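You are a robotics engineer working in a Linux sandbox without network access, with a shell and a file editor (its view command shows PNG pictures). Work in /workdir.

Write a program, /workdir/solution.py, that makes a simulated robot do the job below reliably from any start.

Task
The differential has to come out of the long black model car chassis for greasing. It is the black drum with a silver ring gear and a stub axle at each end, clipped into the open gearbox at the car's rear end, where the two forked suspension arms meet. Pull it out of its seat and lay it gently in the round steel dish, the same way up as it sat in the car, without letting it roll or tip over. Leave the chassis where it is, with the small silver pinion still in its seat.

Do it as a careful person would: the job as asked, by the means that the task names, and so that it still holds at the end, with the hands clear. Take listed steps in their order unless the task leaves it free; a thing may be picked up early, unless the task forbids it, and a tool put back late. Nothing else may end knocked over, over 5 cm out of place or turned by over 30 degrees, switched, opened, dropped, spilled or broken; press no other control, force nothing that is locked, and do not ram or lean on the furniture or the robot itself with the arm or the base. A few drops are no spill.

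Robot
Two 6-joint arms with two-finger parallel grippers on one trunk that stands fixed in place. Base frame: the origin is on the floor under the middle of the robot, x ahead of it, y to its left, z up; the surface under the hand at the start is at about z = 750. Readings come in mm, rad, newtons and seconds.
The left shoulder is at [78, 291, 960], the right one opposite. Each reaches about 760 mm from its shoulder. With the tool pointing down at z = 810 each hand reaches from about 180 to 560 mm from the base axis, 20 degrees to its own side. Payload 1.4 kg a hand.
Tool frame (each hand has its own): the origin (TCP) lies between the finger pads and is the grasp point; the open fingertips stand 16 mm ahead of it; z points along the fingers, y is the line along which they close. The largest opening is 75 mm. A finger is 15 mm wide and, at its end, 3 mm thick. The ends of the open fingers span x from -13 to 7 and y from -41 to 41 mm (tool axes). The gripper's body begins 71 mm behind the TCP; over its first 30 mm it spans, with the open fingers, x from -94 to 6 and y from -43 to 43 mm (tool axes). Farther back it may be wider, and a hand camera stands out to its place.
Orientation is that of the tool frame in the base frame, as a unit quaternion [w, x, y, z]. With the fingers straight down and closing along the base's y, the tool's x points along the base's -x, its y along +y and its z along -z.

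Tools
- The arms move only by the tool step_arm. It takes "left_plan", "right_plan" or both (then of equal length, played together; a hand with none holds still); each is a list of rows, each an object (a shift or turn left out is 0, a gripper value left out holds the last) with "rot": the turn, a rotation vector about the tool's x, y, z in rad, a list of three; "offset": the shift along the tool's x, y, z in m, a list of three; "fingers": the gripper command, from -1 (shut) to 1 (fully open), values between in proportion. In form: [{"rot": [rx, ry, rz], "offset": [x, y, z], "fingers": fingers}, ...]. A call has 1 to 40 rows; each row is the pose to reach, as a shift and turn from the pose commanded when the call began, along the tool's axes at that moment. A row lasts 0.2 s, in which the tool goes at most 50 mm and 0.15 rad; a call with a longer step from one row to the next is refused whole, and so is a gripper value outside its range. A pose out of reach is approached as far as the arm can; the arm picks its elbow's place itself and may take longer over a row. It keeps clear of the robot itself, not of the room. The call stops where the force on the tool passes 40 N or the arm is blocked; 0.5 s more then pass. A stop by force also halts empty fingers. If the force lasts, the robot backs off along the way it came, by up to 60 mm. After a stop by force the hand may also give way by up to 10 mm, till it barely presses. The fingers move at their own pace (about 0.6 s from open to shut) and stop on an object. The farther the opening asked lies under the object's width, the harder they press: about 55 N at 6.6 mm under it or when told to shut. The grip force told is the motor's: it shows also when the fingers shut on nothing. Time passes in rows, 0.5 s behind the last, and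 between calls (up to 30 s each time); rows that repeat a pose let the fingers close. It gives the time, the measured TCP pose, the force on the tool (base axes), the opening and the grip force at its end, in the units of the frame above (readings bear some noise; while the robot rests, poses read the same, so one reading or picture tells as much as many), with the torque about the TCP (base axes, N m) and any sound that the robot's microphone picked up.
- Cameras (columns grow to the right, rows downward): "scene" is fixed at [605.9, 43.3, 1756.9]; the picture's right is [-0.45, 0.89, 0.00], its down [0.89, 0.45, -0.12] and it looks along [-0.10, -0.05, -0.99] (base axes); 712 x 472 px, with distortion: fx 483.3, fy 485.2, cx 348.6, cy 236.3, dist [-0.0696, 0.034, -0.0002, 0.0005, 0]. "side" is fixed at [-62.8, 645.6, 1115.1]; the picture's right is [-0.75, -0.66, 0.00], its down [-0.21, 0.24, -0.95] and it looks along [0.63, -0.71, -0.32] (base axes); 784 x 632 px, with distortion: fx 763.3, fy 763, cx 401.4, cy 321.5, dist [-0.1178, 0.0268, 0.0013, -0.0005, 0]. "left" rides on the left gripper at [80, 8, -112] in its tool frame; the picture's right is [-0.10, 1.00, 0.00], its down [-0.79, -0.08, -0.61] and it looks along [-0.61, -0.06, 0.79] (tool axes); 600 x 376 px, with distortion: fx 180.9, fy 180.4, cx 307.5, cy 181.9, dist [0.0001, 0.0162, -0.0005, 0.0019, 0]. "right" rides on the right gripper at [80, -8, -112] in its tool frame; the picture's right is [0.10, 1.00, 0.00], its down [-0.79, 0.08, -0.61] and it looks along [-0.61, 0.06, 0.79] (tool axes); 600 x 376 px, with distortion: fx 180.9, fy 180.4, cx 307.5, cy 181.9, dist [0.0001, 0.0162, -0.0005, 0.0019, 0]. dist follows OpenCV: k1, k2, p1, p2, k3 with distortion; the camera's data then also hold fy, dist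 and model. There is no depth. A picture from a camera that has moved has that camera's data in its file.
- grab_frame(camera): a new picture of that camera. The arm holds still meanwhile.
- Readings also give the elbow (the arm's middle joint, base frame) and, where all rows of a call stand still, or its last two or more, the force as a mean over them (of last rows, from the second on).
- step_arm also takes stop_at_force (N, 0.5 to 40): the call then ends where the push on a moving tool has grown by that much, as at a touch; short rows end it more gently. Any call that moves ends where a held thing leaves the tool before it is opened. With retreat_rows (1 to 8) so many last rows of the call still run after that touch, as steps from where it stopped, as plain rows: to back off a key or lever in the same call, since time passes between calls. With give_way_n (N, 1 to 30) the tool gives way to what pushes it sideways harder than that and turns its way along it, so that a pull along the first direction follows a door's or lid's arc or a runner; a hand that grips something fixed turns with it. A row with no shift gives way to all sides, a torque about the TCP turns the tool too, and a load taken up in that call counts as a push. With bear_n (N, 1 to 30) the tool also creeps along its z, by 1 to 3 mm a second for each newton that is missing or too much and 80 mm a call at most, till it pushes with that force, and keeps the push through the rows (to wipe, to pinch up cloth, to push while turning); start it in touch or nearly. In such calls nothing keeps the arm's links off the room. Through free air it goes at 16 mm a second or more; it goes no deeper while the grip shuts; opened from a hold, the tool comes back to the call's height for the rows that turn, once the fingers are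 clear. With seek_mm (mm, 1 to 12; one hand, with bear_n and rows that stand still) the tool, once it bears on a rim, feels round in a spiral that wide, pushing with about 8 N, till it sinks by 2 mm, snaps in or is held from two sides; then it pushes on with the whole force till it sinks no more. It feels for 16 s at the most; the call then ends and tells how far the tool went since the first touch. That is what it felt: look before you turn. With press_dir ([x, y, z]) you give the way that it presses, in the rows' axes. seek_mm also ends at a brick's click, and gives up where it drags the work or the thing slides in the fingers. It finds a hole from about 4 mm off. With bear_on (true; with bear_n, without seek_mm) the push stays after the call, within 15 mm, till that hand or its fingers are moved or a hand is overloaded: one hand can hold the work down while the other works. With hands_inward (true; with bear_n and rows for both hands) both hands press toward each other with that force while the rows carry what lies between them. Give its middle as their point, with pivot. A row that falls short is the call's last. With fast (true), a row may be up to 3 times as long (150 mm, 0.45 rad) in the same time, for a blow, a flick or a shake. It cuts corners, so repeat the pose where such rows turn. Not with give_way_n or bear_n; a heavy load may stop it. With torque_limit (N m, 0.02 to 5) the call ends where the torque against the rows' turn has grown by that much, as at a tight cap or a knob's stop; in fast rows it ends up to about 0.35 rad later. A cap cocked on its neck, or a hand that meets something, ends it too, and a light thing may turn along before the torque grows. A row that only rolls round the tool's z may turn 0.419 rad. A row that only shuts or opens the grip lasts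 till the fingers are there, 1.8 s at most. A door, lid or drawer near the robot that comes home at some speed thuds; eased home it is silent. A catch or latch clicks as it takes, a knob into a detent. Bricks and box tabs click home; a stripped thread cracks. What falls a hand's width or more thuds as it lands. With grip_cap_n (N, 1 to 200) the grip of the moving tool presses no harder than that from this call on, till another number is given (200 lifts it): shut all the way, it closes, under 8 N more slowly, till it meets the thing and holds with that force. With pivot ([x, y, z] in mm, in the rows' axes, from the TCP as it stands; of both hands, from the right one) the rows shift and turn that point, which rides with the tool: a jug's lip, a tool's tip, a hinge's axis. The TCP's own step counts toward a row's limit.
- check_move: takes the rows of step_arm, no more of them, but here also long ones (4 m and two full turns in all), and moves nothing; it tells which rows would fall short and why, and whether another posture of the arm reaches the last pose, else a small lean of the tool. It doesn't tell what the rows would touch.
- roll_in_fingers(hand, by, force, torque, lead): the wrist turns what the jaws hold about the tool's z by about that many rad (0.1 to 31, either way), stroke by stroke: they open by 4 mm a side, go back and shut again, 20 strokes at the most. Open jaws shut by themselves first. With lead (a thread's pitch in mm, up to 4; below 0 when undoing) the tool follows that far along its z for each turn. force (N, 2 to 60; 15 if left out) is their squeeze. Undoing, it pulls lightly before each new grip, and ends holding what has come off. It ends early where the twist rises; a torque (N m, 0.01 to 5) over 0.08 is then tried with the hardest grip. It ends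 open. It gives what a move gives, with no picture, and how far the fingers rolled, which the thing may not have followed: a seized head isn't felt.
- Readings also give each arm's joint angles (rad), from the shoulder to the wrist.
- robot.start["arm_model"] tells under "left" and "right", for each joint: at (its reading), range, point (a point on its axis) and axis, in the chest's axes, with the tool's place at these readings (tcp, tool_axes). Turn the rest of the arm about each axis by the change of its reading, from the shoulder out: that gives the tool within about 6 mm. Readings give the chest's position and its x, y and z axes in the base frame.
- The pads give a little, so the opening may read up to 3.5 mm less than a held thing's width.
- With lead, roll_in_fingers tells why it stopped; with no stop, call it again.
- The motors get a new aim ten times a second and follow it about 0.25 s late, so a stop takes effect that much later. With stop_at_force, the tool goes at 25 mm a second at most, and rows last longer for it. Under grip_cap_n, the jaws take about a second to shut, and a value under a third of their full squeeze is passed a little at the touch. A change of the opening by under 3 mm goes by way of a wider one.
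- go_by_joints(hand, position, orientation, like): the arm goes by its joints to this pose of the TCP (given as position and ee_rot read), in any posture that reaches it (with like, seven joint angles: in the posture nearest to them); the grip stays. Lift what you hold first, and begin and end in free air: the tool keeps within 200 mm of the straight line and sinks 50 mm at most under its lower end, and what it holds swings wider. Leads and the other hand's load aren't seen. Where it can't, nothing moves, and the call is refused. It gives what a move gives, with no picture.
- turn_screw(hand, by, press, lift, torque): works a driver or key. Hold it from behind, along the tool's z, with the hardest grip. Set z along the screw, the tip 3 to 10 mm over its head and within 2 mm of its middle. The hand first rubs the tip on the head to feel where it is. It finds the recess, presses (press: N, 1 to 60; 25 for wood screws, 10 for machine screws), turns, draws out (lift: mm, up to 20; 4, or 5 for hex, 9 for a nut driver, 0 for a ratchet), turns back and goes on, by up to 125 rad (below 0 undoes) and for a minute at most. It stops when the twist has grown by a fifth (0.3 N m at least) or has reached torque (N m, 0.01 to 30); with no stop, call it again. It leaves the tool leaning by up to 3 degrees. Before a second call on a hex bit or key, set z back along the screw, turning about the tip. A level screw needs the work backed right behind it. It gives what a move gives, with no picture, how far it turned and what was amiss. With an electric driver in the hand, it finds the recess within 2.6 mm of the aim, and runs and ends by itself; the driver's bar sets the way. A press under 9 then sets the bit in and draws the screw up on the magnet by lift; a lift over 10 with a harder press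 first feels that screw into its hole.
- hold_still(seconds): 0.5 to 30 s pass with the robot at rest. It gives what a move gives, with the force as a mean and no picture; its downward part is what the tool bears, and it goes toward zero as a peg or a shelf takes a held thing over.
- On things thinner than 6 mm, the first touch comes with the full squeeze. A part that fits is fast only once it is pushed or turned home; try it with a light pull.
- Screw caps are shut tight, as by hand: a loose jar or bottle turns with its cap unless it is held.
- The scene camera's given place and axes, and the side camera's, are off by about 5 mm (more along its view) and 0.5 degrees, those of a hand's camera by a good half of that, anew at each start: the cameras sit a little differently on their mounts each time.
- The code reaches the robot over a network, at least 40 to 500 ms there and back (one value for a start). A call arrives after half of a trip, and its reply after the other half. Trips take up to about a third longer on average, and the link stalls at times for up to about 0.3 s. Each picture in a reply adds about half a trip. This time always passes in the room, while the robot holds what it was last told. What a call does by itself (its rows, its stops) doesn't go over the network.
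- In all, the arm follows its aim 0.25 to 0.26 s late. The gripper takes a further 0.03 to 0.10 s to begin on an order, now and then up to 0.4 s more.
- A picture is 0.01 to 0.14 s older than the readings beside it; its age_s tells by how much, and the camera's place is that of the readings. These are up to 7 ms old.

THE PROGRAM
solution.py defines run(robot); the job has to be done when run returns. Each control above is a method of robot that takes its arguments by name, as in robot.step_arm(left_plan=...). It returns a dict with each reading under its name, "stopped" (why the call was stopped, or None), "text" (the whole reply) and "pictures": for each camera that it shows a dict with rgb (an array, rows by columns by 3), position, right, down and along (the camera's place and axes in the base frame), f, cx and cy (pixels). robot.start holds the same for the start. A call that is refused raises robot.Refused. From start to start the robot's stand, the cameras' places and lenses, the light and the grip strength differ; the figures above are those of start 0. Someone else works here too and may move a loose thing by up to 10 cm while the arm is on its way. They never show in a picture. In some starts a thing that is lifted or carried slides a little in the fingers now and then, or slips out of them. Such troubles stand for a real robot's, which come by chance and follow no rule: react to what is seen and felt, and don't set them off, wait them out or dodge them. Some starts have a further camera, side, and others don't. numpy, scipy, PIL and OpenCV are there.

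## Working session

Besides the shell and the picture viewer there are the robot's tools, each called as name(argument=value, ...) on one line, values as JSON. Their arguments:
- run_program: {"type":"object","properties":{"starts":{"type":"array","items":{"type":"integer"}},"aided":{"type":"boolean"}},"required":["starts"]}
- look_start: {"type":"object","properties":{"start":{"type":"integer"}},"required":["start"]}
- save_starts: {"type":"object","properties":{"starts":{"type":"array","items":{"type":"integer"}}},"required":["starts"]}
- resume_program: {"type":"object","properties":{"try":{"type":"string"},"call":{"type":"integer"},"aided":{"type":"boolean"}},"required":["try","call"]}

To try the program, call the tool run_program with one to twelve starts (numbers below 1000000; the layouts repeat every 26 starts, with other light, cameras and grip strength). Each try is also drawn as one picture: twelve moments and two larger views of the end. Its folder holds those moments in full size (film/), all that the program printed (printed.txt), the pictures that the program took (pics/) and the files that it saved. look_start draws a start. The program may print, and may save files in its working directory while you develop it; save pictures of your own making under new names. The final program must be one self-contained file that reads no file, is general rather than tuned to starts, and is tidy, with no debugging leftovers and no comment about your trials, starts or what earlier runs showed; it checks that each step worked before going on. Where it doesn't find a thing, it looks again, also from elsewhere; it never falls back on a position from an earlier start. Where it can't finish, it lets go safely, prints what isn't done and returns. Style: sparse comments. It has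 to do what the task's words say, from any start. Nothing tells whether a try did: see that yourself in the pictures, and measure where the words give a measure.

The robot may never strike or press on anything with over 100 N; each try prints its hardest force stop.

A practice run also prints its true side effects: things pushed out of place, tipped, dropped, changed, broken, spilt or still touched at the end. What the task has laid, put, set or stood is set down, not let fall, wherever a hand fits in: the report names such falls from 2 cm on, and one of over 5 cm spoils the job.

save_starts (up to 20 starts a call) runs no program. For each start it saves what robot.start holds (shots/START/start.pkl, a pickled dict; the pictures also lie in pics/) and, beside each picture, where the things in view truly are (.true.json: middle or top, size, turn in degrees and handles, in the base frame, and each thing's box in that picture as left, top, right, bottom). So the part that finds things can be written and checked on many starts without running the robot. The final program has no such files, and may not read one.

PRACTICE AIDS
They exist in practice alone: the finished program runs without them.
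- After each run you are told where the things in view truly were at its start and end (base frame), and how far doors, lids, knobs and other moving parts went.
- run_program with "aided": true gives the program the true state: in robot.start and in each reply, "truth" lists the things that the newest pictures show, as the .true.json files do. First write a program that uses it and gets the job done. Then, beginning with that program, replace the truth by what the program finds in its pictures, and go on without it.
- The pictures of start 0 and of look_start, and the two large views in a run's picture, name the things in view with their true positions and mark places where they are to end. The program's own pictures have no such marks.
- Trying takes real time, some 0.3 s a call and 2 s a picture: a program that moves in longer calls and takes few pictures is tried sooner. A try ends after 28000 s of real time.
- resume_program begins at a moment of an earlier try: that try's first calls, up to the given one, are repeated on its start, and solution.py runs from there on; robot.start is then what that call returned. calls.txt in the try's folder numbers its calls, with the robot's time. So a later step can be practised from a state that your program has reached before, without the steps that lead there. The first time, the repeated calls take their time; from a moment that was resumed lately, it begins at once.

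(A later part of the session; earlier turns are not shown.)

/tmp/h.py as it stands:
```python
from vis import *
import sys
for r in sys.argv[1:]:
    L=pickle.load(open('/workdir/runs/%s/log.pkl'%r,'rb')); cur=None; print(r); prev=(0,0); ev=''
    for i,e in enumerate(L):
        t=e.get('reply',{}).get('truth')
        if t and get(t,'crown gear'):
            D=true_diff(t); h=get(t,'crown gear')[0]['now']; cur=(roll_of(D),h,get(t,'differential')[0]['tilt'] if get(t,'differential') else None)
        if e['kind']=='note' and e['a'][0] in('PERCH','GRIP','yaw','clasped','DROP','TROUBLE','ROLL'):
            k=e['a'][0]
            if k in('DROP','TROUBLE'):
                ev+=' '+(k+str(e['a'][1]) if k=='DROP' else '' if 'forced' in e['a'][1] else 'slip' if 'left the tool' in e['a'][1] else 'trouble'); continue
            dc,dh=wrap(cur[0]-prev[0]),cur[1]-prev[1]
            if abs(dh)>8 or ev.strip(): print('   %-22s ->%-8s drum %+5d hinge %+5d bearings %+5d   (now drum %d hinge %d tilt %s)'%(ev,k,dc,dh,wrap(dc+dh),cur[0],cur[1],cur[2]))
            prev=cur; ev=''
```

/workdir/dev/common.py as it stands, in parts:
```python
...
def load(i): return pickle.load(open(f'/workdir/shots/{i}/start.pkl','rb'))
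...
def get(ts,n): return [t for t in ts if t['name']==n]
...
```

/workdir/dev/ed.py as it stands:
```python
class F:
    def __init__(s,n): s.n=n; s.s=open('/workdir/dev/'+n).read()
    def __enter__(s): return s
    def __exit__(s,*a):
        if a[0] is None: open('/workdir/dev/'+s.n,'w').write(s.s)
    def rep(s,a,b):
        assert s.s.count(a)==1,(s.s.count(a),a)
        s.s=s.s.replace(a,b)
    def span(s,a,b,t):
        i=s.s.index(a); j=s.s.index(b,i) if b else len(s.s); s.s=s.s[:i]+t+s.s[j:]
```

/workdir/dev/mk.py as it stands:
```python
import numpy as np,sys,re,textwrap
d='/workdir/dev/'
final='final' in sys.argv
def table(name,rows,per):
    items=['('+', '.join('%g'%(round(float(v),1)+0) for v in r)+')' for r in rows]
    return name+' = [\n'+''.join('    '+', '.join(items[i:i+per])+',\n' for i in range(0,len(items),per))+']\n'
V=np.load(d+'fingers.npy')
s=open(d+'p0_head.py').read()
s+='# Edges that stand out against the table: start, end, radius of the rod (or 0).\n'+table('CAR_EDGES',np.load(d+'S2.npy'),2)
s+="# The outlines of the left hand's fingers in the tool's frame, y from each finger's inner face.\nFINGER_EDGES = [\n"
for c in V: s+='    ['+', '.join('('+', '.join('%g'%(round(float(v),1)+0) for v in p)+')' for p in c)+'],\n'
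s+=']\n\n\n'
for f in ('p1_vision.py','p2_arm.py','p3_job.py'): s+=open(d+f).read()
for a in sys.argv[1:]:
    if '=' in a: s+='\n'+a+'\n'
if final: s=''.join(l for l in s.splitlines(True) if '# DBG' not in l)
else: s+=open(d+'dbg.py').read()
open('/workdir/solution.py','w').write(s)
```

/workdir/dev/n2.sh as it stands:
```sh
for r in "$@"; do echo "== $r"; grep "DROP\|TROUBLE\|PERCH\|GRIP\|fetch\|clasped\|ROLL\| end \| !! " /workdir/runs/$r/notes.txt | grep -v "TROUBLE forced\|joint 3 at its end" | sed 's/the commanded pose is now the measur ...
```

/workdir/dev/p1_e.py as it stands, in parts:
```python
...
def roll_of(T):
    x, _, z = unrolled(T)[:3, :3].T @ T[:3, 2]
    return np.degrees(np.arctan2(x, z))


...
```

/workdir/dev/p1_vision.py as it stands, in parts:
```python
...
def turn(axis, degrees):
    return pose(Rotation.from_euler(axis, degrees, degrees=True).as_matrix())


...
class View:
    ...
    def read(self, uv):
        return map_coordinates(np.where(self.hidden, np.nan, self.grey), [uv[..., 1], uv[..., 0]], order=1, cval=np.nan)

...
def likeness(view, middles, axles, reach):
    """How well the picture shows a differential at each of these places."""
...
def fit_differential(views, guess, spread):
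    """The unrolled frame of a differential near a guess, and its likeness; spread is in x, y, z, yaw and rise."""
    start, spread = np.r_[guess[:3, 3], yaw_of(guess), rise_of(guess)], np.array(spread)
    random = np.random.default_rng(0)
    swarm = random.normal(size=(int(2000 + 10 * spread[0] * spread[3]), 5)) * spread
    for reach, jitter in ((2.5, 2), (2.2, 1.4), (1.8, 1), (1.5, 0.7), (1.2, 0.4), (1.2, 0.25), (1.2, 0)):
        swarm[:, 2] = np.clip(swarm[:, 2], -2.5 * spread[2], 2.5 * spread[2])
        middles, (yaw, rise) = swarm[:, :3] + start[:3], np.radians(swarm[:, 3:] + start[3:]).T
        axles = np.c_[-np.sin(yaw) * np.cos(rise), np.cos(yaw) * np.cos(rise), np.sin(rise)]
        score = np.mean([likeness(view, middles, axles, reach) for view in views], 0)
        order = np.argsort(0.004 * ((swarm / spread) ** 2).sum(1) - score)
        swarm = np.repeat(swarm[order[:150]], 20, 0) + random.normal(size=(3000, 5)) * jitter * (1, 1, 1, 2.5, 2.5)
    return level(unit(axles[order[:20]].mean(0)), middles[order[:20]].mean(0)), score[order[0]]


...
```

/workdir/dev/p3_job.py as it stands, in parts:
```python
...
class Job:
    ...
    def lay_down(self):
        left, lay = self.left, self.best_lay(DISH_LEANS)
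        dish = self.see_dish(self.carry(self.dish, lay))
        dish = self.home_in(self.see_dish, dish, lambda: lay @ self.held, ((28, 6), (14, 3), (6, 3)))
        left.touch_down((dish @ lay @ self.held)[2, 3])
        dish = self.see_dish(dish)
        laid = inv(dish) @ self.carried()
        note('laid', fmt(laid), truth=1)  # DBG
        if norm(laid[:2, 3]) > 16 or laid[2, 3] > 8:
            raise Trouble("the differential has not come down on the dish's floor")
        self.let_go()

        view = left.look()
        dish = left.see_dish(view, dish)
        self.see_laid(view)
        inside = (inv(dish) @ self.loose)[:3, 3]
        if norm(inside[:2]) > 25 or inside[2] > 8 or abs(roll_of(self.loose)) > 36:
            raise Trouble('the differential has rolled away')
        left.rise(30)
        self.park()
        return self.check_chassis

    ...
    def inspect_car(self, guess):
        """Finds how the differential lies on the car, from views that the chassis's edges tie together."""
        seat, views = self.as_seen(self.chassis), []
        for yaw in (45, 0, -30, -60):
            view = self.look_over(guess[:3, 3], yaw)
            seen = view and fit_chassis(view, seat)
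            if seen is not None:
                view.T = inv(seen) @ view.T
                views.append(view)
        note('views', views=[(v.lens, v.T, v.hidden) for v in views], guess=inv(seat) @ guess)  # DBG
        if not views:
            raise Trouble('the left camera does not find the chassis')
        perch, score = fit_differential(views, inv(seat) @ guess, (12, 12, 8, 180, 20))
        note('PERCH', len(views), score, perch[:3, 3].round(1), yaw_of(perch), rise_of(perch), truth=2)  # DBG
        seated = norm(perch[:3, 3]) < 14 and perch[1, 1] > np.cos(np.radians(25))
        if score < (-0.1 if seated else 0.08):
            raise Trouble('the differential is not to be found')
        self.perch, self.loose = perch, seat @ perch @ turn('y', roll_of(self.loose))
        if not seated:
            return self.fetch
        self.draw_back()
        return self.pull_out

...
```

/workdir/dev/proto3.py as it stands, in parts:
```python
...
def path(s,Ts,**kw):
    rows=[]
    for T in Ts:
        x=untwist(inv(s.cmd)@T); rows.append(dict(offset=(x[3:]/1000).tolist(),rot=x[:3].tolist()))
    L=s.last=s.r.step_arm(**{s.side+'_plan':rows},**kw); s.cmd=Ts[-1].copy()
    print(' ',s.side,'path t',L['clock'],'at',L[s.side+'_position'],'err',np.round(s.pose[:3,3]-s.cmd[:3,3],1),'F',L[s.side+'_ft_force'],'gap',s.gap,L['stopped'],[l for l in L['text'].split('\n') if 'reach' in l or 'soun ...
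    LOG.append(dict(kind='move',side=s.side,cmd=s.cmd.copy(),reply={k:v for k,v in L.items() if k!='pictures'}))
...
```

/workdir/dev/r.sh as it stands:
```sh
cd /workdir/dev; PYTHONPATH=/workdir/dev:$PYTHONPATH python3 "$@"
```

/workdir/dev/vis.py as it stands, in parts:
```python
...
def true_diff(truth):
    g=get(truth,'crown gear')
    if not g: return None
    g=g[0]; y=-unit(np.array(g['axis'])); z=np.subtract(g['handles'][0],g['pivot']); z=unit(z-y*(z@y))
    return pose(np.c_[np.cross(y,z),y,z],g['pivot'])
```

run_program(starts=[85,67,87,100,101,102,103,104], aided=true)

```text
start 85: the program ran to its end; ended at 353 s after 242 calls; force stops 0; side effects: none; picture: runs/035_start85/film.png
truly, at the start (base frame, mm): model car chassis middle [592.0, 20.0, 766.0], turned -90.0 degrees; steel parts dish middle [280.0, 200.0, 760.0], turned -90.0 degrees; steel washer middle [298.0, 222.0, 755.0], turned -90.0 degrees; right suspension arm middle [402.0, -28.0, 779.0], turned to -0.0 degrees (shut 0.0, open 22.0); left suspension arm middle [403.0, 67.0, 777.0], turned to -0.0 degrees (shut 0.0, open 22.0); steel washer middle [277.0, 226.0, 755.0], turned -50.0 degrees; crown gear middle [406.0, 25.0, 782.0], turned to -0.0 degrees (shut 0.0, open 360.0); differential middle [406.0, 22.0, 782.0], turned -90.0 degrees; pinion shaft middle [431.0, 21.0, 782.0], turned to -0.0 degrees (shut 0.0, open 360.0); pinion in its bearings middle [432.0, 21.0, 782.0], turned -90.0 degrees; 2 mm black hex key middle [550.0, 125.0, 751.0], turned -102.0 degrees; small screwdriver middle [485.0, 364.0, 758.0], turned 7.0 degrees; white cap middle [560.0, 311.0, 758.0], turned 39.0 degrees; 3 mm silver hex key middle [462.0, 409.0, 751.0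], turned -10.0 degrees; thread lock tube middle [579.0, 288.0, 756.0], turned 39.0 degrees; drive shaft middle [478.0, -340.0, 753.0], turned -94.0 degrees
truly, at the end (base frame, mm): model car chassis middle [592.0, 20.0, 766.0], turned -90.0 degrees; steel parts dish middle [280.0, 200.0, 760.0], turned -90.0 degrees; steel washer middle [277.0, 226.0, 755.0], turned -50.0 degrees; steel washer middle [298.0, 222.0, 755.0], turned -90.0 degrees; crown gear middle [288.0, 198.0, 769.0], turned to 8.3 degrees (shut 0.0, open 360.0); differential middle [286.0, 196.0, 768.0], turned -149.0 degrees; small screwdriver middle [485.0, 364.0, 758.0], turned 7.0 degrees; 3 mm silver hex key middle [462.0, 409.0, 751.0], turned -10.0 degrees; right suspension arm middle [401.0, -28.0, 779.0], turned to -0.0 degrees (shut 0.0, open 22.0); wheel nut middle [415.0, -415.0, 780.0], turned -70.0 degrees; drive shaft middle [478.0, -340.0, 753.0], turned -94.0 degrees; hub carrier middle [418.0, -414.0, 766.0], turned -70.0 degrees; pinion shaft middle [431.0, 21.0, 782.0], turned to 3.3 degrees (shut 0.0, open 360.0); pinion in its bearings middle [432.0, 21.0, 782.0], turned -90.0 degrees; drive shaft middle [500.0, -340.0, 753.0], turned -84.0 degrees; white cap middle [560.0, 311.0, 758.0], turned 39.0 degrees
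truly, parts that move: right suspension arm turns from 0 (shut) to 22 (open) degrees: -0 at the start, -0 to -0 on the way, -0 at the end; left suspension arm turns from 0 (shut) to 22 (open) degrees: -0 at the start, -0 to -0 on the way, -0 at the end; crown gear turns from 0 (shut) to 360 (open) degrees: -0 at the start, -0 to 8.3 on the way, 8.3 at the end; pinion shaft turns from 0 (shut) to 360 (open) degrees: -0 at the start, -0 to 3.8 on the way, 3.3 at the end; parts scale tare button slides from 0 (shut) to 2 (open) mm: -0 at the start, -0 to -0 on the way, -0 at the end
Trying again, as forced.
The differential lies in the dish.

start 67: the program did not end by itself; ended at 97 s after 66 calls; force stops 0; side effects: none; picture: runs/035_start67/film.png
truly, at the start (base frame, mm): model car chassis middle [642.0, 20.0, 766.0], turned -90.0 degrees; steel parts dish middle [330.0, 200.0, 760.0], turned -90.0 degrees; steel washer middle [327.0, 226.0, 755.0], turned -50.0 degrees; steel washer middle [348.0, 222.0, 755.0], turned -90.0 degrees; left suspension arm middle [453.0, 67.0, 777.0], turned to -0.0 degrees (shut 0.0, open 22.0); right suspension arm middle [452.0, -29.0, 779.0], turned to -0.0 degrees (shut 0.0, open 22.0); crown gear middle [456.0, 25.0, 782.0], turned to -0.0 degrees (shut 0.0, open 360.0); differential middle [456.0, 22.0, 782.0], turned -90.0 degrees; pinion shaft middle [481.0, 21.0, 782.0], turned to -0.0 degrees (shut 0.0, open 360.0); pinion in its bearings middle [482.0, 21.0, 782.0], turned -90.0 degrees; 2 mm black hex key middle [600.0, 125.0, 751.0], turned -102.0 degrees; small screwdriver middle [536.0, 364.0, 758.0], turned 7.0 degrees; 3 mm silver hex key middle [512.0, 409.0, 751.0], turned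 -10.0 degrees; white cap middle [610.0, 311.0, 758.0], turned 39.0 degrees; thread lock tube middle [629.0, 288.0, 756.0], turned 39.0 degrees; drive shaft middle [528.0, -340.0, 753.0], turned -94.0 degrees
truly, at the end (base frame, mm): model car chassis middle [641.0, 20.0, 766.0], turned -90.0 degrees; steel parts dish middle [330.0, 200.0, 760.0], turned -90.0 degrees; differential middle [456.0, 22.0, 782.0], turned -90.0 degrees; crown gear middle [456.0, 25.0, 782.0], turned to -4.7 degrees (shut 0.0, open 360.0); pinion shaft middle [481.0, 21.0, 782.0], turned to 6.5 degrees (shut 0.0, open 360.0); pinion in its bearings middle [482.0, 21.0, 782.0], turned -90.0 degrees; left suspension arm middle [452.0, 67.0, 777.0], turned to -0.0 degrees (shut 0.0, open 22.0); right suspension arm middle [451.0, -28.0, 779.0], turned to -0.0 degrees (shut 0.0, open 22.0); 2 mm black hex key middle [600.0, 125.0, 751.0], turned -102.0 degrees; steel washer middle [348.0, 222.0, 755.0], turned -90.0 degrees; steel washer middle [327.0, 226.0, 755.0], turned -50.0 degrees; hub carrier middle [468.0, -414.0, 766.0], turned -70.0 degrees; drive cup middle [704.0, 182.0, 756.0], turned 47.0 degrees; drive shaft middle [528.0, -340.0, 753.0], turned -94.0 degrees; drive shaft middle [550.0, -340.0, 753.0], turned -84.0 degrees; thread lock tube middle [629.0, 288.0, 756.0], turned 39.0 degrees
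truly, parts that move: left suspension arm turns from 0 (shut) to 22 (open) degrees: -0 at the start, -0 to -0 on the way, -0 at the end; right suspension arm turns from 0 (shut) to 22 (open) degrees: -0 at the start, -0 to -0 on the way, -0 at the end; crown gear turns from 0 (shut) to 360 (open) degrees: -0 at the start, -4.7 to 2 on the way, -4.7 at the end; pinion shaft turns from 0 (shut) to 360 (open) degrees: -0 at the start, -0 to 6.5 on the way, 6.5 at the end; parts scale tare button slides from 0 (shut) to 2 (open) mm: -0 at the start, -0 to -0 on the way, -0 at the end
Trying again, as forced.

start 87: the program ran to its end; ended at 376 s after 195 calls; force stops 0; side effects: none; picture: runs/035_start87/film.png
truly, at the start (base frame, mm): model car chassis middle [642.0, 70.0, 766.0], turned -90.0 degrees; steel parts dish middle [330.0, 250.0, 760.0], turned -90.0 degrees; steel washer middle [348.0, 272.0, 755.0], turned -90.0 degrees; steel washer middle [327.0, 276.0, 755.0], turned -50.0 degrees; left suspension arm middle [453.0, 117.0, 777.0], turned to -0.0 degrees (shut 0.0, open 22.0); right suspension arm middle [452.0, 21.0, 779.0], turned to -0.0 degrees (shut 0.0, open 22.0); crown gear middle [456.0, 75.0, 782.0], turned to -0.0 degrees (shut 0.0, open 360.0); differential middle [456.0, 72.0, 782.0], turned -90.0 degrees; pinion shaft middle [481.0, 71.0, 782.0], turned to -0.0 degrees (shut 0.0, open 360.0); pinion in its bearings middle [482.0, 71.0, 782.0], turned -90.0 degrees; small screwdriver middle [536.0, 414.0, 758.0], turned 7.0 degrees; drive shaft middle [528.0, -290.0, 753.0], turned -94.0 degrees; hub carrier middle [468.0, -364.0, 766.0], turned -70.0 degrees; 2 mm black hex key middle [600.0, 175.0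, 751.0], turned -102.0 degrees; drive shaft middle [550.0, -290.0, 753.0], turned -84.0 degrees; 3 mm silver hex key middle [512.0, 459.0, 751.0], turned -10.0 degrees
truly, at the end (base frame, mm): model car chassis middle [640.0, 69.0, 766.0], turned -90.0 degrees; steel parts dish middle [330.0, 250.0, 760.0], turned -90.0 degrees; steel washer middle [327.0, 276.0, 755.0], turned -50.0 degrees; crown gear middle [334.0, 253.0, 769.0], turned to 4.3 degrees (shut 0.0, open 360.0); differential middle [334.0, 250.0, 768.0], turned -88.0 degrees; steel washer middle [348.0, 272.0, 755.0], turned -90.0 degrees; small screwdriver middle [536.0, 414.0, 758.0], turned 7.0 degrees; 3 mm silver hex key middle [512.0, 459.0, 751.0], turned -10.0 degrees; left suspension arm middle [451.0, 116.0, 777.0], turned to -0.0 degrees (shut 0.0, open 22.0); right suspension arm middle [450.0, 20.0, 779.0], turned to -0.0 degrees (shut 0.0, open 22.0); drive shaft middle [528.0, -290.0, 753.0], turned -94.0 degrees; drive shaft middle [550.0, -290.0, 753.0], turned -84.0 degrees; pinion shaft middle [480.0, 70.0, 782.0], turned to 1.1 degrees (shut 0.0, open 360.0); pinion in its bearings middle [481.0, 70.0, 782.0], turned -90.0 degrees; white cap middle [610.0, 361.0, 758.0], turned 39.0 degrees; 2 mm black hex key middle [600.0, 175.0, 751.0], turned -102.0 degrees
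truly, parts that move: left suspension arm turns from 0 (shut) to 22 (open) degrees: -0 at the start, -0 to -0 on the way, -0 at the end; right suspension arm turns from 0 (shut) to 22 (open) degrees: -0 at the start, -0 to -0 on the way, -0 at the end; crown gear turns from 0 (shut) to 360 (open) degrees: -0 at the start, -0.7 to 4.4 on the way, 4.3 at the end; pinion shaft turns from 0 (shut) to 360 (open) degrees: -0 at the start, -0 to 2.4 on the way, 1.1 at the end
Trying again, as forced.
The differential lies in the dish.

start 100: the program ran to its end; ended at 614 s after 365 calls; force stops 0; side effects: differential tipped; picture: runs/035_start100/film.png
truly, at the start (base frame, mm): model car chassis middle [642.0, 20.0, 766.0], turned -90.0 degrees; steel parts dish middle [330.0, 200.0, 760.0], turned -90.0 degrees; right suspension arm middle [452.0, -29.0, 779.0], turned to -0.0 degrees (shut 0.0, open 22.0); steel washer middle [327.0, 226.0, 755.0], turned -50.0 degrees; steel washer middle [348.0, 222.0, 755.0], turned -90.0 degrees; differential middle [456.0, 22.0, 782.0], turned -90.0 degrees; crown gear middle [456.0, 25.0, 782.0], turned to -0.0 degrees (shut 0.0, open 360.0); pinion shaft middle [481.0, 21.0, 782.0], turned to -0.0 degrees (shut 0.0, open 360.0); pinion in its bearings middle [482.0, 21.0, 782.0], turned -90.0 degrees; left suspension arm middle [453.0, 67.0, 777.0], turned to -0.0 degrees (shut 0.0, open 22.0); drive shaft middle [528.0, -340.0, 753.0], turned -94.0 degrees; wheel nut middle [465.0, -415.0, 780.0], turned -70.0 degrees; drive shaft middle [550.0, -340.0, 753.0], turned -84.0 degrees; hub carrier middle [468.0, -414.0, 766.0], turned -70.0 degrees; wheel nut middle [465.0, -460.0, 780.0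], turned -120.0 degrees; hub carrier middle [467.0, -462.0, 766.0], turned -120.0 degrees
truly, at the end (base frame, mm): model car chassis middle [642.0, 19.0, 766.0], turned -90.0 degrees; steel parts dish middle [330.0, 200.0, 760.0], turned -90.0 degrees; steel washer middle [327.0, 226.0, 755.0], turned -50.0 degrees; crown gear middle [335.0, 204.0, 769.0], turned to -3.0 degrees (shut 0.0, open 360.0); steel washer middle [348.0, 222.0, 755.0], turned -90.0 degrees; differential middle [335.0, 201.0, 768.0], turned -90.0 degrees; small screwdriver middle [536.0, 364.0, 758.0], turned 7.0 degrees; 3 mm silver hex key middle [512.0, 409.0, 751.0], turned -10.0 degrees; right suspension arm middle [452.0, -30.0, 779.0], turned to -0.0 degrees (shut 0.0, open 22.0); hub carrier middle [468.0, -414.0, 766.0], turned -70.0 degrees; pinion shaft middle [481.0, 20.0, 782.0], turned to -0.2 degrees (shut 0.0, open 360.0); left suspension arm middle [453.0, 66.0, 777.0], turned to -0.0 degrees (shut 0.0, open 22.0); pinion in its bearings middle [482.0, 20.0, 782.0], turned -90.0 degrees; drive shaft middle [528.0, -340.0, 753.0], turned -94.0 degrees; drive shaft middle [550.0, -340.0, 753.0], turned -84.0 degrees; white cap middle [610.0, 311.0, 758.0], turned 39.0 degrees
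truly, parts that move: right suspension arm turns from 0 (shut) to 22 (open) degrees: -0 at the start, -0 to -0 on the way, -0 at the end; crown gear turns from 0 (shut) to 360 (open) degrees: -0 at the start, -3 to 1.8 on the way, -3 at the end; pinion shaft turns from 0 (shut) to 360 (open) degrees: -0 at the start, -0.2 to 0.2 on the way, -0.2 at the end; left suspension arm turns from 0 (shut) to 22 (open) degrees: -0 at the start, -0 to -0 on the way, -0 at the end
Trying again, as forced.
The differential lies in the dish.

start 101: the program ran to its end; ended at 499 s after 348 calls; force stops 0; side effects: differential tipped; picture: runs/035_start101/film.png
truly, at the start (base frame, mm): model car chassis middle [642.0, 20.0, 766.0], turned -90.0 degrees; steel parts dish middle [330.0, 200.0, 760.0], turned -90.0 degrees; steel washer middle [348.0, 222.0, 755.0], turned -90.0 degrees; steel washer middle [327.0, 226.0, 755.0], turned -50.0 degrees; left suspension arm middle [453.0, 67.0, 777.0], turned to -0.0 degrees (shut 0.0, open 22.0); right suspension arm middle [452.0, -28.0, 779.0], turned to -0.0 degrees (shut 0.0, open 22.0); crown gear middle [456.0, 25.0, 782.0], turned to -0.0 degrees (shut 0.0, open 360.0); differential middle [456.0, 22.0, 782.0], turned -90.0 degrees; pinion shaft middle [481.0, 21.0, 782.0], turned to -0.0 degrees (shut 0.0, open 360.0); pinion in its bearings middle [482.0, 21.0, 782.0], turned -90.0 degrees; small screwdriver middle [535.0, 364.0, 758.0], turned 7.0 degrees; 2 mm black hex key middle [600.0, 125.0, 751.0], turned -102.0 degrees; 3 mm silver hex key middle [512.0, 409.0, 751.0], turned -10.0 degrees; white cap middle [610.0, 311.0, 758.0], turned 39.0 degrees; thread lock tube middle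 [629.0, 288.0, 756.0], turned 39.0 degrees; drive shaft middle [528.0, -340.0, 753.0], turned -94.0 degrees
truly, at the end (base frame, mm): model car chassis middle [642.0, 19.0, 766.0], turned -90.0 degrees; steel parts dish middle [330.0, 200.0, 760.0], turned -90.0 degrees; steel washer middle [327.0, 226.0, 755.0], turned -50.0 degrees; crown gear middle [331.0, 204.0, 769.0], turned to -53.3 degrees (shut 0.0, open 360.0); steel washer middle [348.0, 222.0, 755.0], turned -90.0 degrees; differential middle [332.0, 201.0, 768.0], turned -88.0 degrees; small screwdriver middle [535.0, 364.0, 758.0], turned 7.0 degrees; 3 mm silver hex key middle [512.0, 409.0, 751.0], turned -10.0 degrees; right suspension arm middle [452.0, -29.0, 779.0], turned to -0.0 degrees (shut 0.0, open 22.0); wheel nut middle [465.0, -415.0, 780.0], turned -70.0 degrees; pinion shaft middle [481.0, 20.0, 782.0], turned to 0.1 degrees (shut 0.0, open 360.0); pinion in its bearings middle [482.0, 20.0, 782.0], turned -90.0 degrees; hub carrier middle [468.0, -414.0, 766.0], turned -70.0 degrees; left suspension arm middle [453.0, 66.0, 777.0], turned to -0.0 degrees (shut 0.0, open 22.0); drive shaft middle [528.0, -340.0, 753.0], turned -94.0 degrees; white cap middle [610.0, 311.0, 758.0], turned 39.0 degrees
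truly, parts that move: left suspension arm turns from 0 (shut) to 22 (open) degrees: -0 at the start, -0 to -0 on the way, -0 at the end; right suspension arm turns from 0 (shut) to 22 (open) degrees: -0 at the start, -0 to -0 on the way, -0 at the end; crown gear turns from 0 (shut) to 360 (open) degrees: -0 at the start, -53.3 to 1 on the way, -53.3 at the end; pinion shaft turns from 0 (shut) to 360 (open) degrees: -0 at the start, -0 to 0.2 on the way, 0.1 at the end; parts scale tare button slides from 0 (shut) to 2 (open) mm: -0 at the start, -0 to -0 on the way, -0 at the end
Trying again, as forced.
The differential lies in the dish.

start 102: the program ran to its end; ended at 369 s after 270 calls; force stops 0; side effects: differential tipped; picture: runs/035_start102/film.png
truly, at the start (base frame, mm): model car chassis middle [642.0, 20.0, 766.0], turned -90.0 degrees; steel parts dish middle [330.0, 200.0, 760.0], turned -90.0 degrees; right suspension arm middle [452.0, -29.0, 779.0], turned to -0.0 degrees (shut 0.0, open 22.0); differential middle [456.0, 22.0, 782.0], turned -90.0 degrees; crown gear middle [456.0, 25.0, 782.0], turned to -0.0 degrees (shut 0.0, open 360.0); steel washer middle [327.0, 226.0, 755.0], turned -50.0 degrees; steel washer middle [348.0, 222.0, 755.0], turned -90.0 degrees; pinion shaft middle [481.0, 21.0, 782.0], turned to -0.0 degrees (shut 0.0, open 360.0); pinion in its bearings middle [482.0, 21.0, 782.0], turned -90.0 degrees; left suspension arm middle [453.0, 67.0, 777.0], turned to -0.0 degrees (shut 0.0, open 22.0); drive shaft middle [528.0, -340.0, 753.0], turned -94.0 degrees; drive shaft middle [550.0, -340.0, 753.0], turned -84.0 degrees; hub carrier middle [468.0, -414.0, 766.0], turned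 -70.0 degrees; wheel nut middle [465.0, -460.0, 780.0], turned -120.0 degrees; hub carrier middle [467.0, -462.0, 766.0], turned -120.0 degrees; model rear wing middle [640.0, -350.0, 781.0], turned -6.0 degrees
truly, at the end (base frame, mm): model car chassis middle [642.0, 20.0, 766.0], turned -90.0 degrees; steel parts dish middle [330.0, 200.0, 760.0], turned -90.0 degrees; steel washer middle [327.0, 226.0, 755.0], turned -50.0 degrees; crown gear middle [333.0, 203.0, 769.0], turned to -36.2 degrees (shut 0.0, open 360.0); steel washer middle [348.0, 222.0, 755.0], turned -90.0 degrees; differential middle [333.0, 201.0, 768.0], turned -88.0 degrees; small screwdriver middle [536.0, 364.0, 758.0], turned 7.0 degrees; 3 mm silver hex key middle [512.0, 409.0, 751.0], turned -10.0 degrees; right suspension arm middle [452.0, -28.0, 779.0], turned to -0.0 degrees (shut 0.0, open 22.0); hub carrier middle [468.0, -414.0, 766.0], turned -70.0 degrees; drive shaft middle [528.0, -340.0, 753.0], turned -94.0 degrees; pinion shaft middle [481.0, 21.0, 782.0], turned to -0.4 degrees (shut 0.0, open 360.0); pinion in its bearings middle [482.0, 21.0, 782.0], turned -90.0 degrees; left suspension arm middle [453.0, 68.0, 777.0], turned to -0.0 degrees (shut 0.0, open 22.0); drive shaft middle [550.0, -340.0, 753.0], turned -84.0 degrees; parts scale tare button middle [479.0, 595.0, 769.0], slid to -0.0 (shut 0.0, open 2.0)
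truly, parts that move: right suspension arm turns from 0 (shut) to 22 (open) degrees: -0 at the start, -0 to -0 on the way, -0 at the end; crown gear turns from 0 (shut) to 360 (open) degrees: -0 at the start, -36.2 to -0 on the way, -36.2 at the end; pinion shaft turns from 0 (shut) to 360 (open) degrees: -0 at the start, -0.4 to -0 on the way, -0.4 at the end; left suspension arm turns from 0 (shut) to 22 (open) degrees: -0 at the start, -0 to -0 on the way, -0 at the end; parts scale tare button slides from 0 (shut) to 2 (open) mm: -0 at the start, -0 to -0 on the way, -0 at the end
Trying again, as forced.
The differential lies in the dish.

start 103: the program ran to its end; ended at 436 s after 285 calls; force stops 0; side effects: none; picture: runs/035_start103/film.png
truly, at the start (base frame, mm): model car chassis middle [642.0, 20.0, 766.0], turned -90.0 degrees; steel parts dish middle [330.0, 200.0, 760.0], turned -90.0 degrees; steel washer middle [348.0, 222.0, 755.0], turned -90.0 degrees; steel washer middle [327.0, 226.0, 755.0], turned -50.0 degrees; left suspension arm middle [453.0, 67.0, 777.0], turned to -0.0 degrees (shut 0.0, open 22.0); crown gear middle [456.0, 25.0, 782.0], turned to -0.0 degrees (shut 0.0, open 360.0); differential middle [456.0, 22.0, 782.0], turned -90.0 degrees; pinion shaft middle [481.0, 21.0, 782.0], turned to -0.0 degrees (shut 0.0, open 360.0); pinion in its bearings middle [482.0, 21.0, 782.0], turned -90.0 degrees; right suspension arm middle [452.0, -29.0, 779.0], turned to -0.0 degrees (shut 0.0, open 22.0); 2 mm black hex key middle [600.0, 125.0, 751.0], turned -102.0 degrees; small screwdriver middle [536.0, 364.0, 758.0], turned 7.0 degrees; 3 mm silver hex key middle [512.0, 409.0, 751.0], turned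 -10.0 degrees; white cap middle [610.0, 311.0, 758.0], turned 39.0 degrees; thread lock tube middle [629.0, 288.0, 756.0], turned 39.0 degrees; cocktail stick middle [673.0, 292.0, 751.0], turned -18.0 degrees
truly, at the end (base frame, mm): model car chassis middle [642.0, 18.0, 766.0], turned -90.0 degrees; steel parts dish middle [330.0, 200.0, 760.0], turned -90.0 degrees; steel washer middle [327.0, 226.0, 755.0], turned -50.0 degrees; crown gear middle [334.0, 202.0, 769.0], turned to -27.4 degrees (shut 0.0, open 360.0); differential middle [334.0, 199.0, 768.0], turned -91.0 degrees; small screwdriver middle [536.0, 364.0, 758.0], turned 7.0 degrees; 3 mm silver hex key middle [512.0, 409.0, 751.0], turned -10.0 degrees; right suspension arm middle [452.0, -31.0, 779.0], turned to -0.0 degrees (shut 0.0, open 22.0); wheel nut middle [465.0, -415.0, 780.0], turned -70.0 degrees; hub carrier middle [468.0, -414.0, 766.0], turned -70.0 degrees; drive shaft middle [528.0, -340.0, 753.0], turned -94.0 degrees; pinion shaft middle [481.0, 18.0, 782.0], turned to -0.3 degrees (shut 0.0, open 360.0); pinion in its bearings middle [482.0, 18.0, 782.0], turned -90.0 degrees; left suspension arm middle [452.0, 64.0, 777.0], turned to -0.0 degrees (shut 0.0, open 22.0); drive shaft middle [550.0, -340.0, 753.0], turned -84.0 degrees; wheel nut middle [465.0, -460.0, 780.0], turned -120.0 degrees
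truly, parts that move: left suspension arm turns from 0 (shut) to 22 (open) degrees: -0 at the start, -0 to -0 on the way, -0 at the end; crown gear turns from 0 (shut) to 360 (open) degrees: -0 at the start, -27.4 to 10.7 on the way, -27.4 at the end; pinion shaft turns from 0 (shut) to 360 (open) degrees: -0 at the start, -0.4 to -0 on the way, -0.3 at the end; right suspension arm turns from 0 (shut) to 22 (open) degrees: -0 at the start, -0 to -0 on the way, -0 at the end; parts scale tare button slides from 0 (shut) to 2 (open) mm: -0 at the start, -0 to -0 on the way, -0 at the end
Trying again, as forced.
Trying again, as the left arm stopped in row 4 (left hand): the held thing left the tool.
The differential lies in the dish.

start 104: the program ran to its end; ended at 305 s after 215 calls; force stops 0; side effects: differential tipped; picture: runs/035_start104/film.png
truly, at the start (base frame, mm): model car chassis middle [642.0, 70.0, 766.0], turned -90.0 degrees; steel parts dish middle [330.0, 250.0, 760.0], turned -90.0 degrees; steel washer middle [348.0, 272.0, 755.0], turned -90.0 degrees; steel washer middle [327.0, 276.0, 755.0], turned -50.0 degrees; left suspension arm middle [453.0, 117.0, 777.0], turned to -0.0 degrees (shut 0.0, open 22.0); right suspension arm middle [452.0, 21.0, 779.0], turned to -0.0 degrees (shut 0.0, open 22.0); crown gear middle [456.0, 75.0, 782.0], turned to -0.0 degrees (shut 0.0, open 360.0); differential middle [456.0, 72.0, 782.0], turned -90.0 degrees; pinion shaft middle [481.0, 71.0, 782.0], turned to -0.0 degrees (shut 0.0, open 360.0); pinion in its bearings middle [482.0, 71.0, 782.0], turned -90.0 degrees; small screwdriver middle [536.0, 414.0, 758.0], turned 7.0 degrees; 2 mm black hex key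 middle [600.0, 175.0, 751.0], turned -102.0 degrees; drive shaft middle [528.0, -290.0, 753.0], turned -94.0 degrees; hub carrier middle [468.0, -364.0, 766.0], turned -70.0 degrees; drive shaft middle [550.0, -290.0, 753.0], turned -84.0 degrees; 3 mm silver hex key middle [512.0, 459.0, 751.0], turned -10.0 degrees
truly, at the end (base frame, mm): model car chassis middle [641.0, 69.0, 766.0], turned -89.0 degrees; steel parts dish middle [330.0, 250.0, 760.0], turned -90.0 degrees; steel washer middle [327.0, 276.0, 755.0], turned -50.0 degrees; crown gear middle [340.0, 248.0, 769.0], turned to -33.3 degrees (shut 0.0, open 360.0); differential middle [339.0, 246.0, 768.0], turned -121.0 degrees; steel washer middle [348.0, 272.0, 755.0], turned -90.0 degrees; small screwdriver middle [536.0, 414.0, 758.0], turned 7.0 degrees; 3 mm silver hex key middle [512.0, 459.0, 751.0], turned -10.0 degrees; hub carrier middle [468.0, -364.0, 766.0], turned -70.0 degrees; left suspension arm middle [452.0, 114.0, 777.0], turned to -0.0 degrees (shut 0.0, open 22.0); drive shaft middle [528.0, -290.0, 753.0], turned -94.0 degrees; right suspension arm middle [451.0, 18.0, 779.0], turned to -0.0 degrees (shut 0.0, open 22.0); hub carrier middle [467.0, -412.0, 766.0], turned -120.0 degrees; drive shaft middle [550.0, -290.0, 753.0], turned -84.0 degrees; pinion shaft middle [480.0, 68.0, 782.0], turned to 5.8 degrees (shut 0.0, open 360.0); pinion in its bearings middle [481.0, 68.0, 782.0], turned -89.0 degrees
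truly, parts that move: left suspension arm turns from 0 (shut) to 22 (open) degrees: -0 at the start, -0 to -0 on the way, -0 at the end; right suspension arm turns from 0 (shut) to 22 (open) degrees: -0 at the start, -0 to -0 on the way, -0 at the end; crown gear turns from 0 (shut) to 360 (open) degrees: -0 at the start, -33.3 to 8.2 on the way, -33.3 at the end; pinion shaft turns from 0 (shut) to 360 (open) degrees: -0 at the start, -0 to 5.9 on the way, 5.8 at the end
Trying again, as forced.
The differential lies in the dish.
```

```bash
cd /workdir; ls runs/035_start67; cat runs/035_start67/printed.txt; tail -20 runs/035_start67/notes.txt | cut -c1-200; tail -5 runs/035_start67/calls.txt; bash dev/n2.sh 035_start100 035_start101 035_start102 035_start104 035_start103
```

```text
calls.txt
film
film.png
notes.txt
pics
printed.txt
solution.py
Trying again, as forced.
45.3 car left near 198 [-0.8, 0.2, 9.6] [-0.0, 0.1, -0.0, -0.3, -0.4, -0.4] 
45.3 GRIP 61.4 [0.0, -0.4, 0.1, 1.4, 0.2, 0.8] TRUE [456  22 782] yaw 0 rise 0 roll 0
45.3 again 0.78 [0.0, 0.0, 0.0, 0.0, 0.0, 0.0] 
48.3 car right near 135 [-61.0, -31.8, 38.7] [-0.2, 0.1, -0.0, -0.6, 1.3, -2.0] 
50.4 car right near 107 [-44.8, -8.7, 19.5] [0.1, -0.1, -0.2, -0.9, -0.1, 2.7] 
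54.9 !! ['heard: pop'] None 
54.9 PRESS [-0.6 -1.4 -7.8] 
56.4 !! ['heard: snap'] None 
56.4 pull -0.2 
58.0 !! ['heard: pop'] None 
58.0 pull 0.5 
59.5 pull 2.7 
61.1 pull 4.4 
62.7 pull 8.1 
64.5 car left near 159 [-1.4, -0.5, 24.8] [-0.1, -0.3, 0.1, 1.2, 0.5, 0.7] 
71.9 car left near 228 [-1.1, -1.0, 44.4] [-0.1, 0.2, 0.2, 0.2, 0.8, 0.3] 
79.8 DROP 12 
79.8 TROUBLE forced TRUE [456  22 782] yaw 0 rise 0 roll 65
92.0 changes [] [] TRUE [456  22 782] yaw 0 rise 0 roll 65
92.0 found dish {'dish': np.float32(0.66928095), 'room': np.float32(70.33179), 'car': 0.7770495414733887, 'heat': []} [0.0, 0.0, 0.0, 338.0, 190.0, 770.0] 
62 92.6 s grab_frame
63 93.1 s check_move
64 93.3 s check_move
65 96.7 s step_arm
66 97.0 s grab_frame
== 035_start100
49.3 GRIP 61.6 [0.1, 0.2, 0.0, -0.1, 0.4, 0.3] TRUE [456  22 782] yaw 0 rise 0 roll 0
64.1 !! ['heard: pop'] None 
86.5 DROP 16 
168.0 PERCH 4 -0.04 [ 1.1 -4.9  0.7] -2.78 -4.42 TRUE [ 0 -5 -1] yaw -1 rise -1 roll 89
229.1 GRIP 61.3 [0.0, 0.3, -0.2, -0.4, 1.2, 0.8] TRUE [457  16 781] yaw -1 rise -1 roll 89
319.6 ROLL -37.72 False TRUE [380 300 764] yaw 2 rise 16 roll 89
338.1 clasped 61.3 TRUE [381 298 764] yaw 0 rise 16 roll 89
394.5 ROLL -35.53 False TRUE [380 300 764] yaw 0 rise 16 roll 125
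413.1 clasped 61.3 TRUE [380 299 764] yaw 0 rise 16 roll 125
467.9 ROLL -32.65 False TRUE [382 300 764] yaw 0 rise 16 roll 161
486.4 clasped 61.3 TRUE [383 300 764] yaw 0 rise 16 roll 160
539.8 ROLL 16.84 True TRUE [381 298 764] yaw -1 rise 16 roll -160
564.5 clasped 61.6 TRUE [381 296 764] yaw -1 rise 16 roll -160
612.9 end (np.float64(0.0), np.True_, np.False_, np.True_) TRUE [335 201 768] yaw 0 rise 16 roll 180
== 035_start101
40.5 GRIP 61.6 [-0.1, -0.1, 0.3, -1.0, 0.2, -1.6] TRUE [456  22 782] yaw 0 rise 0 roll 0
52.2 !! ['heard: pop'] None 
69.6 DROP 8 
119.8 PERCH 4 0.28 [ 5.  -3.3  3.4] 14.13 -12.06 TRUE [ 4 -2  3] yaw 14 rise -10 roll 60
180.1 GRIP 61.5 [0.7, -0.5, -0.3, 0.4, 0.7, -0.1] TRUE [461  18 785] yaw 15 rise -11 roll 60
253.8 ROLL -36.96 False TRUE [390 312 764] yaw -1 rise 16 roll 69
268.8 clasped 61.3 TRUE [390 311 764] yaw -3 rise 17 roll 73
314.2 ROLL 109.21 False TRUE [389 315 764] yaw 1 rise 16 roll 108
332.6 clasped 61.3 TRUE [389 315 764] yaw 0 rise 17 roll 108
374.3 ROLL 60.24 False TRUE [395 312 764] yaw -1 rise 16 roll 54
392.8 clasped 61.2 TRUE [394 311 764] yaw -1 rise 15 roll 54
439.6 ROLL -1.61 True TRUE [393 312 764] yaw -2 rise 16 roll 0
455.2 clasped 61.5 TRUE [393 311 764] yaw -3 rise 17 roll 0
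498.2 end (np.float64(0.0), np.True_, np.False_, np.True_) TRUE [332 201 768] yaw 2 rise 16 roll 0
== 035_start102
34.8 GRIP 61.4 [-0.1, 0.4, 0.1, -0.5, 0.1, 0.3] TRUE [456  22 782] yaw 0 rise 0 roll 0
46.7 !! ['heard: pop'] None 
64.2 DROP 0 
135.2 PERCH 4 0.1 [-2.  -2.8  3.8] -11.12 -11.18 TRUE [-3 -3  3] yaw -11 rise -10 roll -42
187.9 GRIP 61.6 [0.2, 0.4, 0.4, -2.2, 1.1, -2.5] TRUE [453  20 785] yaw -11 rise -10 roll -42
256.9 ROLL -34.36 False TRUE [375 333 764] yaw -4 rise 16 roll -35
274.3 clasped 61.3 TRUE [377 334 764] yaw -4 rise 16 roll -36
317.5 ROLL -1.18 True TRUE [376 331 764] yaw 0 rise 16 roll -5
331.5 clasped 61.4 TRUE [375 330 764] yaw 0 rise 16 roll 0
369.2 end (np.float64(0.0), np.True_, np.False_, np.True_) TRUE [333 200 768] yaw 1 rise 16 roll 4
== 035_start104
35.1 GRIP 61.5 [-0.0, -0.1, -0.3, -0.1, 0.3, -0.2] TRUE [456  72 782] yaw 0 rise 0 roll 0
47.1 !! ['heard: pop'] None 
64.9 DROP 16 
123.5 PERCH 4 0.09 [ 0.5 -4.6  0.6] 0.23 -2.25 TRUE [ 0 -4  0] yaw 0 rise 0 roll 59
174.5 GRIP 61.5 [-0.2, -0.4, -0.4, 1.0, 0.5, 0.4] TRUE [456  65 782] yaw 0 rise 0 roll 59
244.3 ROLL 54.57 True TRUE [418 322 764] yaw 1 rise 16 roll 53
266.9 clasped 61.2 TRUE [418 322 764] yaw 1 rise 16 roll 54
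305.3 end (np.float64(0.0), np.True_, np.False_, np.True_) TRUE [339 246 768] yaw -30 rise 16 roll 0
== 035_start103
46.7 GRIP 61.6 [-0.0, -0.3, -0.1, 0.9, 0.4, -1.6] TRUE [456  21 782] yaw 0 rise 0 roll 0
60.4 !! ['heard: pop'] None 
77.1 DROP 4 
123.5 PERCH 4 0.17 [ 1.5 -4.6  0.1] 0.13 0.43 TRUE [ 1 -4 -1] yaw -1 rise -1 roll 48
183.1 GRIP 61.6 [-0.3, -0.6, -0.3, 1.6, 0.6, 1.2] TRUE [457  15 781] yaw -1 rise -1 roll 51
263.3 ROLL 34.35 True TRUE [392 300 764] yaw 4 rise 16 roll 36
281.9 clasped 61.2 TRUE [392 299 764] yaw 4 rise 16 roll 36
287.1 !! [] stopped in row 4 held thing left the tool;  
287.1 TROUBLE row 4 held thing left the tool TRUE [385 286 764] yaw 11 rise 17 roll 39
303.4 fetch 6 [17, 16, 15, 14] 
326.5 clasped 32.4 TRUE [383 286 764] yaw 13 rise 16 roll 38
378.9 ROLL 34.14 True TRUE [396 296 764] yaw 0 rise 16 roll 36
397.2 clasped 61.2 TRUE [395 295 764] yaw 0 rise 15 roll 36
435.8 end (np.float64(0.0), np.True_, np.False_, np.True_) TRUE [334 199 768] yaw 0 rise 16 roll 0
```

```bash
cd /workdir; bash dev/r.sh /tmp/h.py 035_start85 035_start87 035_start100 035_start101 035_start102 035_start103 035_start104
```

```text
035_start85
    DROP0                 ->PERCH    drum    -4 hinge    +5 bearings    +0   (now drum -4 hinge 5 tilt 0)
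035_start87
    DROP0                 ->PERCH    drum    +0 hinge    +1 bearings    +1   (now drum 0 hinge 1 tilt 0)
035_start100
    DROP16                ->PERCH    drum   +89 hinge    -2 bearings   +87   (now drum 89 hinge -2 tilt 89)
035_start101
    DROP8                 ->PERCH    drum   +60 hinge   -53 bearings    +7   (now drum 60 hinge -53 tilt 15)
035_start102
    DROP0                 ->PERCH    drum   -42 hinge   -35 bearings   -78   (now drum -42 hinge -35 tilt 78)
035_start103
    DROP4                 ->PERCH    drum   +48 hinge   +10 bearings   +59   (now drum 48 hinge 10 tilt 64)
                          ->yaw      drum    -2 hinge   -38 bearings   -40   (now drum 48 hinge -27 tilt 25)
    slip                  ->clasped  drum    +2 hinge    +0 bearings    +2   (now drum 38 hinge -27 tilt 21)
035_start104
    DROP16                ->PERCH    drum   +59 hinge    +2 bearings   +61   (now drum 59 hinge 2 tilt 60)
                          ->yaw      drum    -4 hinge   -41 bearings   -45   (now drum 55 hinge -33 tilt 25)
```

```bash
cd /workdir; cat > /tmp/a.py <<'E'
from vis import *
import sys,os,re
for d in sorted(glob.glob('/workdir/runs/03[35]_*')):
    if not os.path.exists(d+'/log.pkl'): continue
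    L=pickle.load(open(d+'/log.pkl','rb')); cur=None; rel=None
    out=[]
    for e in L:
        t=e.get('reply',{}).get('truth')
        if t and get(t,'crown gear'):
            D=true_diff(t); cur=D
            if get(t,'differential'): tilt=get(t,'differential')[0]['tilt']
        if e['kind']=='note' and e['a'][0]=='GRIP': r0=roll_of(cur); x0=cur[0,3]
        if e['kind']=='note' and e['a'][0]=='clasped': r0=None
        if e['kind']=='note' and e['a'][0]=='DROP': rel=e['a'][1]
        if e['kind']=='note' and e['a'][0]=='PERCH' and rel is not None:
            out.append((int(rel), int(e['a'][3][0]), int(e['a'][3][2]), int(roll_of(cur)), None if r0 is None else int(r0))); rel=None
    print(os.path.basename(d),'final tilt',tilt,out)
E
bash dev/r.sh /tmp/a.py; free -g; nproc
```

```text
033_start67 final tilt 163 [(0, -3, 4, -70, 0), (40, -33, 14, 0, 0), (0, 0, 0, -32, None), (4, 4, 3, -6, -28), (0, 0, 1, 15, -11)]
033_start85 final tilt 64 [(22, -19, 14, 0, 0), (4, 0, 1, 0, None), (8, 0, 1, 61, 4), (30, -26, 14, 70, 59), (30, -36, 7, -15, None)]
033_start87 final tilt 156 [(8, 4, 4, 79, 9), (8, 4, 4, 136, 38), (16, -1, 4, -162, 131), (8, 0, 0, -114, -162), (0, 0, 7, -105, -112)]
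035_start100 final tilt 163 [(16, 1, 0, 89, 0)]
035_start101 final tilt 55 [(8, 5, 3, 60, 0)]
035_start102 final tilt 40 [(0, -2, 3, -42, 0)]
035_start103 final tilt 32 [(4, 1, 0, 48, 0)]
035_start104 final tilt 37 [(16, 0, 0, 59, 0)]
035_start85 final tilt 19 [(0, 0, 3, -4, 0)]
035_start87 final tilt 18 [(0, 0, 2, 0, 0)]
               total        used        free      shared  buff/cache   available
Mem:               3           0           2           0           1           3
Swap:              0           0           0
2
```

```bash
cd /workdir; cat > /tmp/m.py <<'E'
import resource,time,pickle,os,sys
os.chdir('/tmp')
src=open('/workdir/solution.py').read(); g={}; exec(src,g)
L=pickle.load(open('/workdir/shots/0/start.pkl','rb'))
v=g['View'](L['pictures']['left'])
print('before',resource.getrusage(0).ru_maxrss/1e3)
t=time.time(); g['LOG'].append(dict(kind='step_arm',reply=dict(clock=0)))
print(g['fit_differential']([v],g['shift'](456,72,782),(16,16,12,180,25))[1],time.time()-t)
print('after',resource.getrusage(0).ru_maxrss/1e3)
s=g['View'](L['pictures']['scene'])
for n,f in (('chassis',lambda:g['search_chassis'](s)),('dish',lambda:g['search_dish'](s,g['shift'](430,150,770),330)),('fitdish',lambda:g['fit_dish'](v,g['shift'](330,250,770)))):
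    t=time.time(); f(); print(n,round(time.time()-t,2),resource.getrusage(0).ru_maxrss/1e3)
E
python3 /tmp/m.py
cat > /tmp/e.py <<'E'
from ed import F
with F('p1_vision.py') as f:
    f.rep("        score = np.mean([likeness(view, middles, axles, reach) for view in views], 0)\n",
          "        batches = np.array_split(np.arange(len(swarm)), len(swarm) // 500)\n"
          "        score = np.mean([np.hstack([likeness(v, middles[b], axles[b], reach) for b in batches]) for v in views], 0)\n")
with F('p3_job.py') as f:
    f.rep("        self.perch, self.loose = perch, seat @ perch @ turn('y', roll_of(self.loose))\n",
          "        run_in = perch[0, 3] - (inv(seat) @ self.loose)[0, 3]  # it rolls as it runs down into its seat\n"
          "        rolled = np.clip(8 * run_in, -60, 60) * seated\n"
          "        self.perch, self.loose = perch, seat @ perch @ turn('y', roll_of(self.loose) + rolled)\n")
    f.rep("abs(roll_of(self.loose)) > 36","abs(roll_of(self.loose)) > 27")
E
bash dev/r.sh /tmp/e.py; cd dev; python3 mk.py CYCLES=1; python3 /tmp/m.py; grep -h " rest " ../runs/03[012]*/notes.txt | awk '{for(i=1;i<=NF;i++) if($i=="rolled") print $(i+2), $NF}' | sort -n | tr '\n' ';'
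```

```text
before 103.816
-0.13778599577685816 3.275064706802368
after 856.896
chassis 0.2 856.896
dish 0.05 856.896
fitdish 0.07 856.896
before 103.932
-0.13778599577685816 1.248553991317749
after 112.58
chassis 0.2 112.58
dish 0.06 118.236
fitdish 0.12 146.716
1.36 0;2.76 -3;3.51 0;3.83 1;4.02 0;4.3 -3;4.32 0;4.46 0;4.88 -3;5.19 1;5.27 0;5.29 0;5.55 1;5.57 0;5.71 0;5.74 0;5.84 0;6.04 0;6.69 0;6.75 0;7.07 0;7.1 0;7.59 0;8.6 1;9.52 0;9.54 0;9.8 0;10.92 -3;12.27 0;29.07 -11;29.3 -11;29.35 -11;31.02 -11;31.28 -11;51.69 -11;52.22 -11;52.39 -11;53.1 -11;53.88 -11;53.93 -11;
```

```bash
cd /workdir; grep " rest " runs/03[012]*/notes.txt | awk '$NF==-11 {print $1}' | cut -d: -f1 | sort | uniq -c; cd dev; python3 mk.py "DROPS=[15,45,70,100,130,170,210,260]"; python3 -c "import ast;ast.parse(open('/workdir/solution.py').read())"
```

```text
     11 runs/032_start67/notes.txt
```

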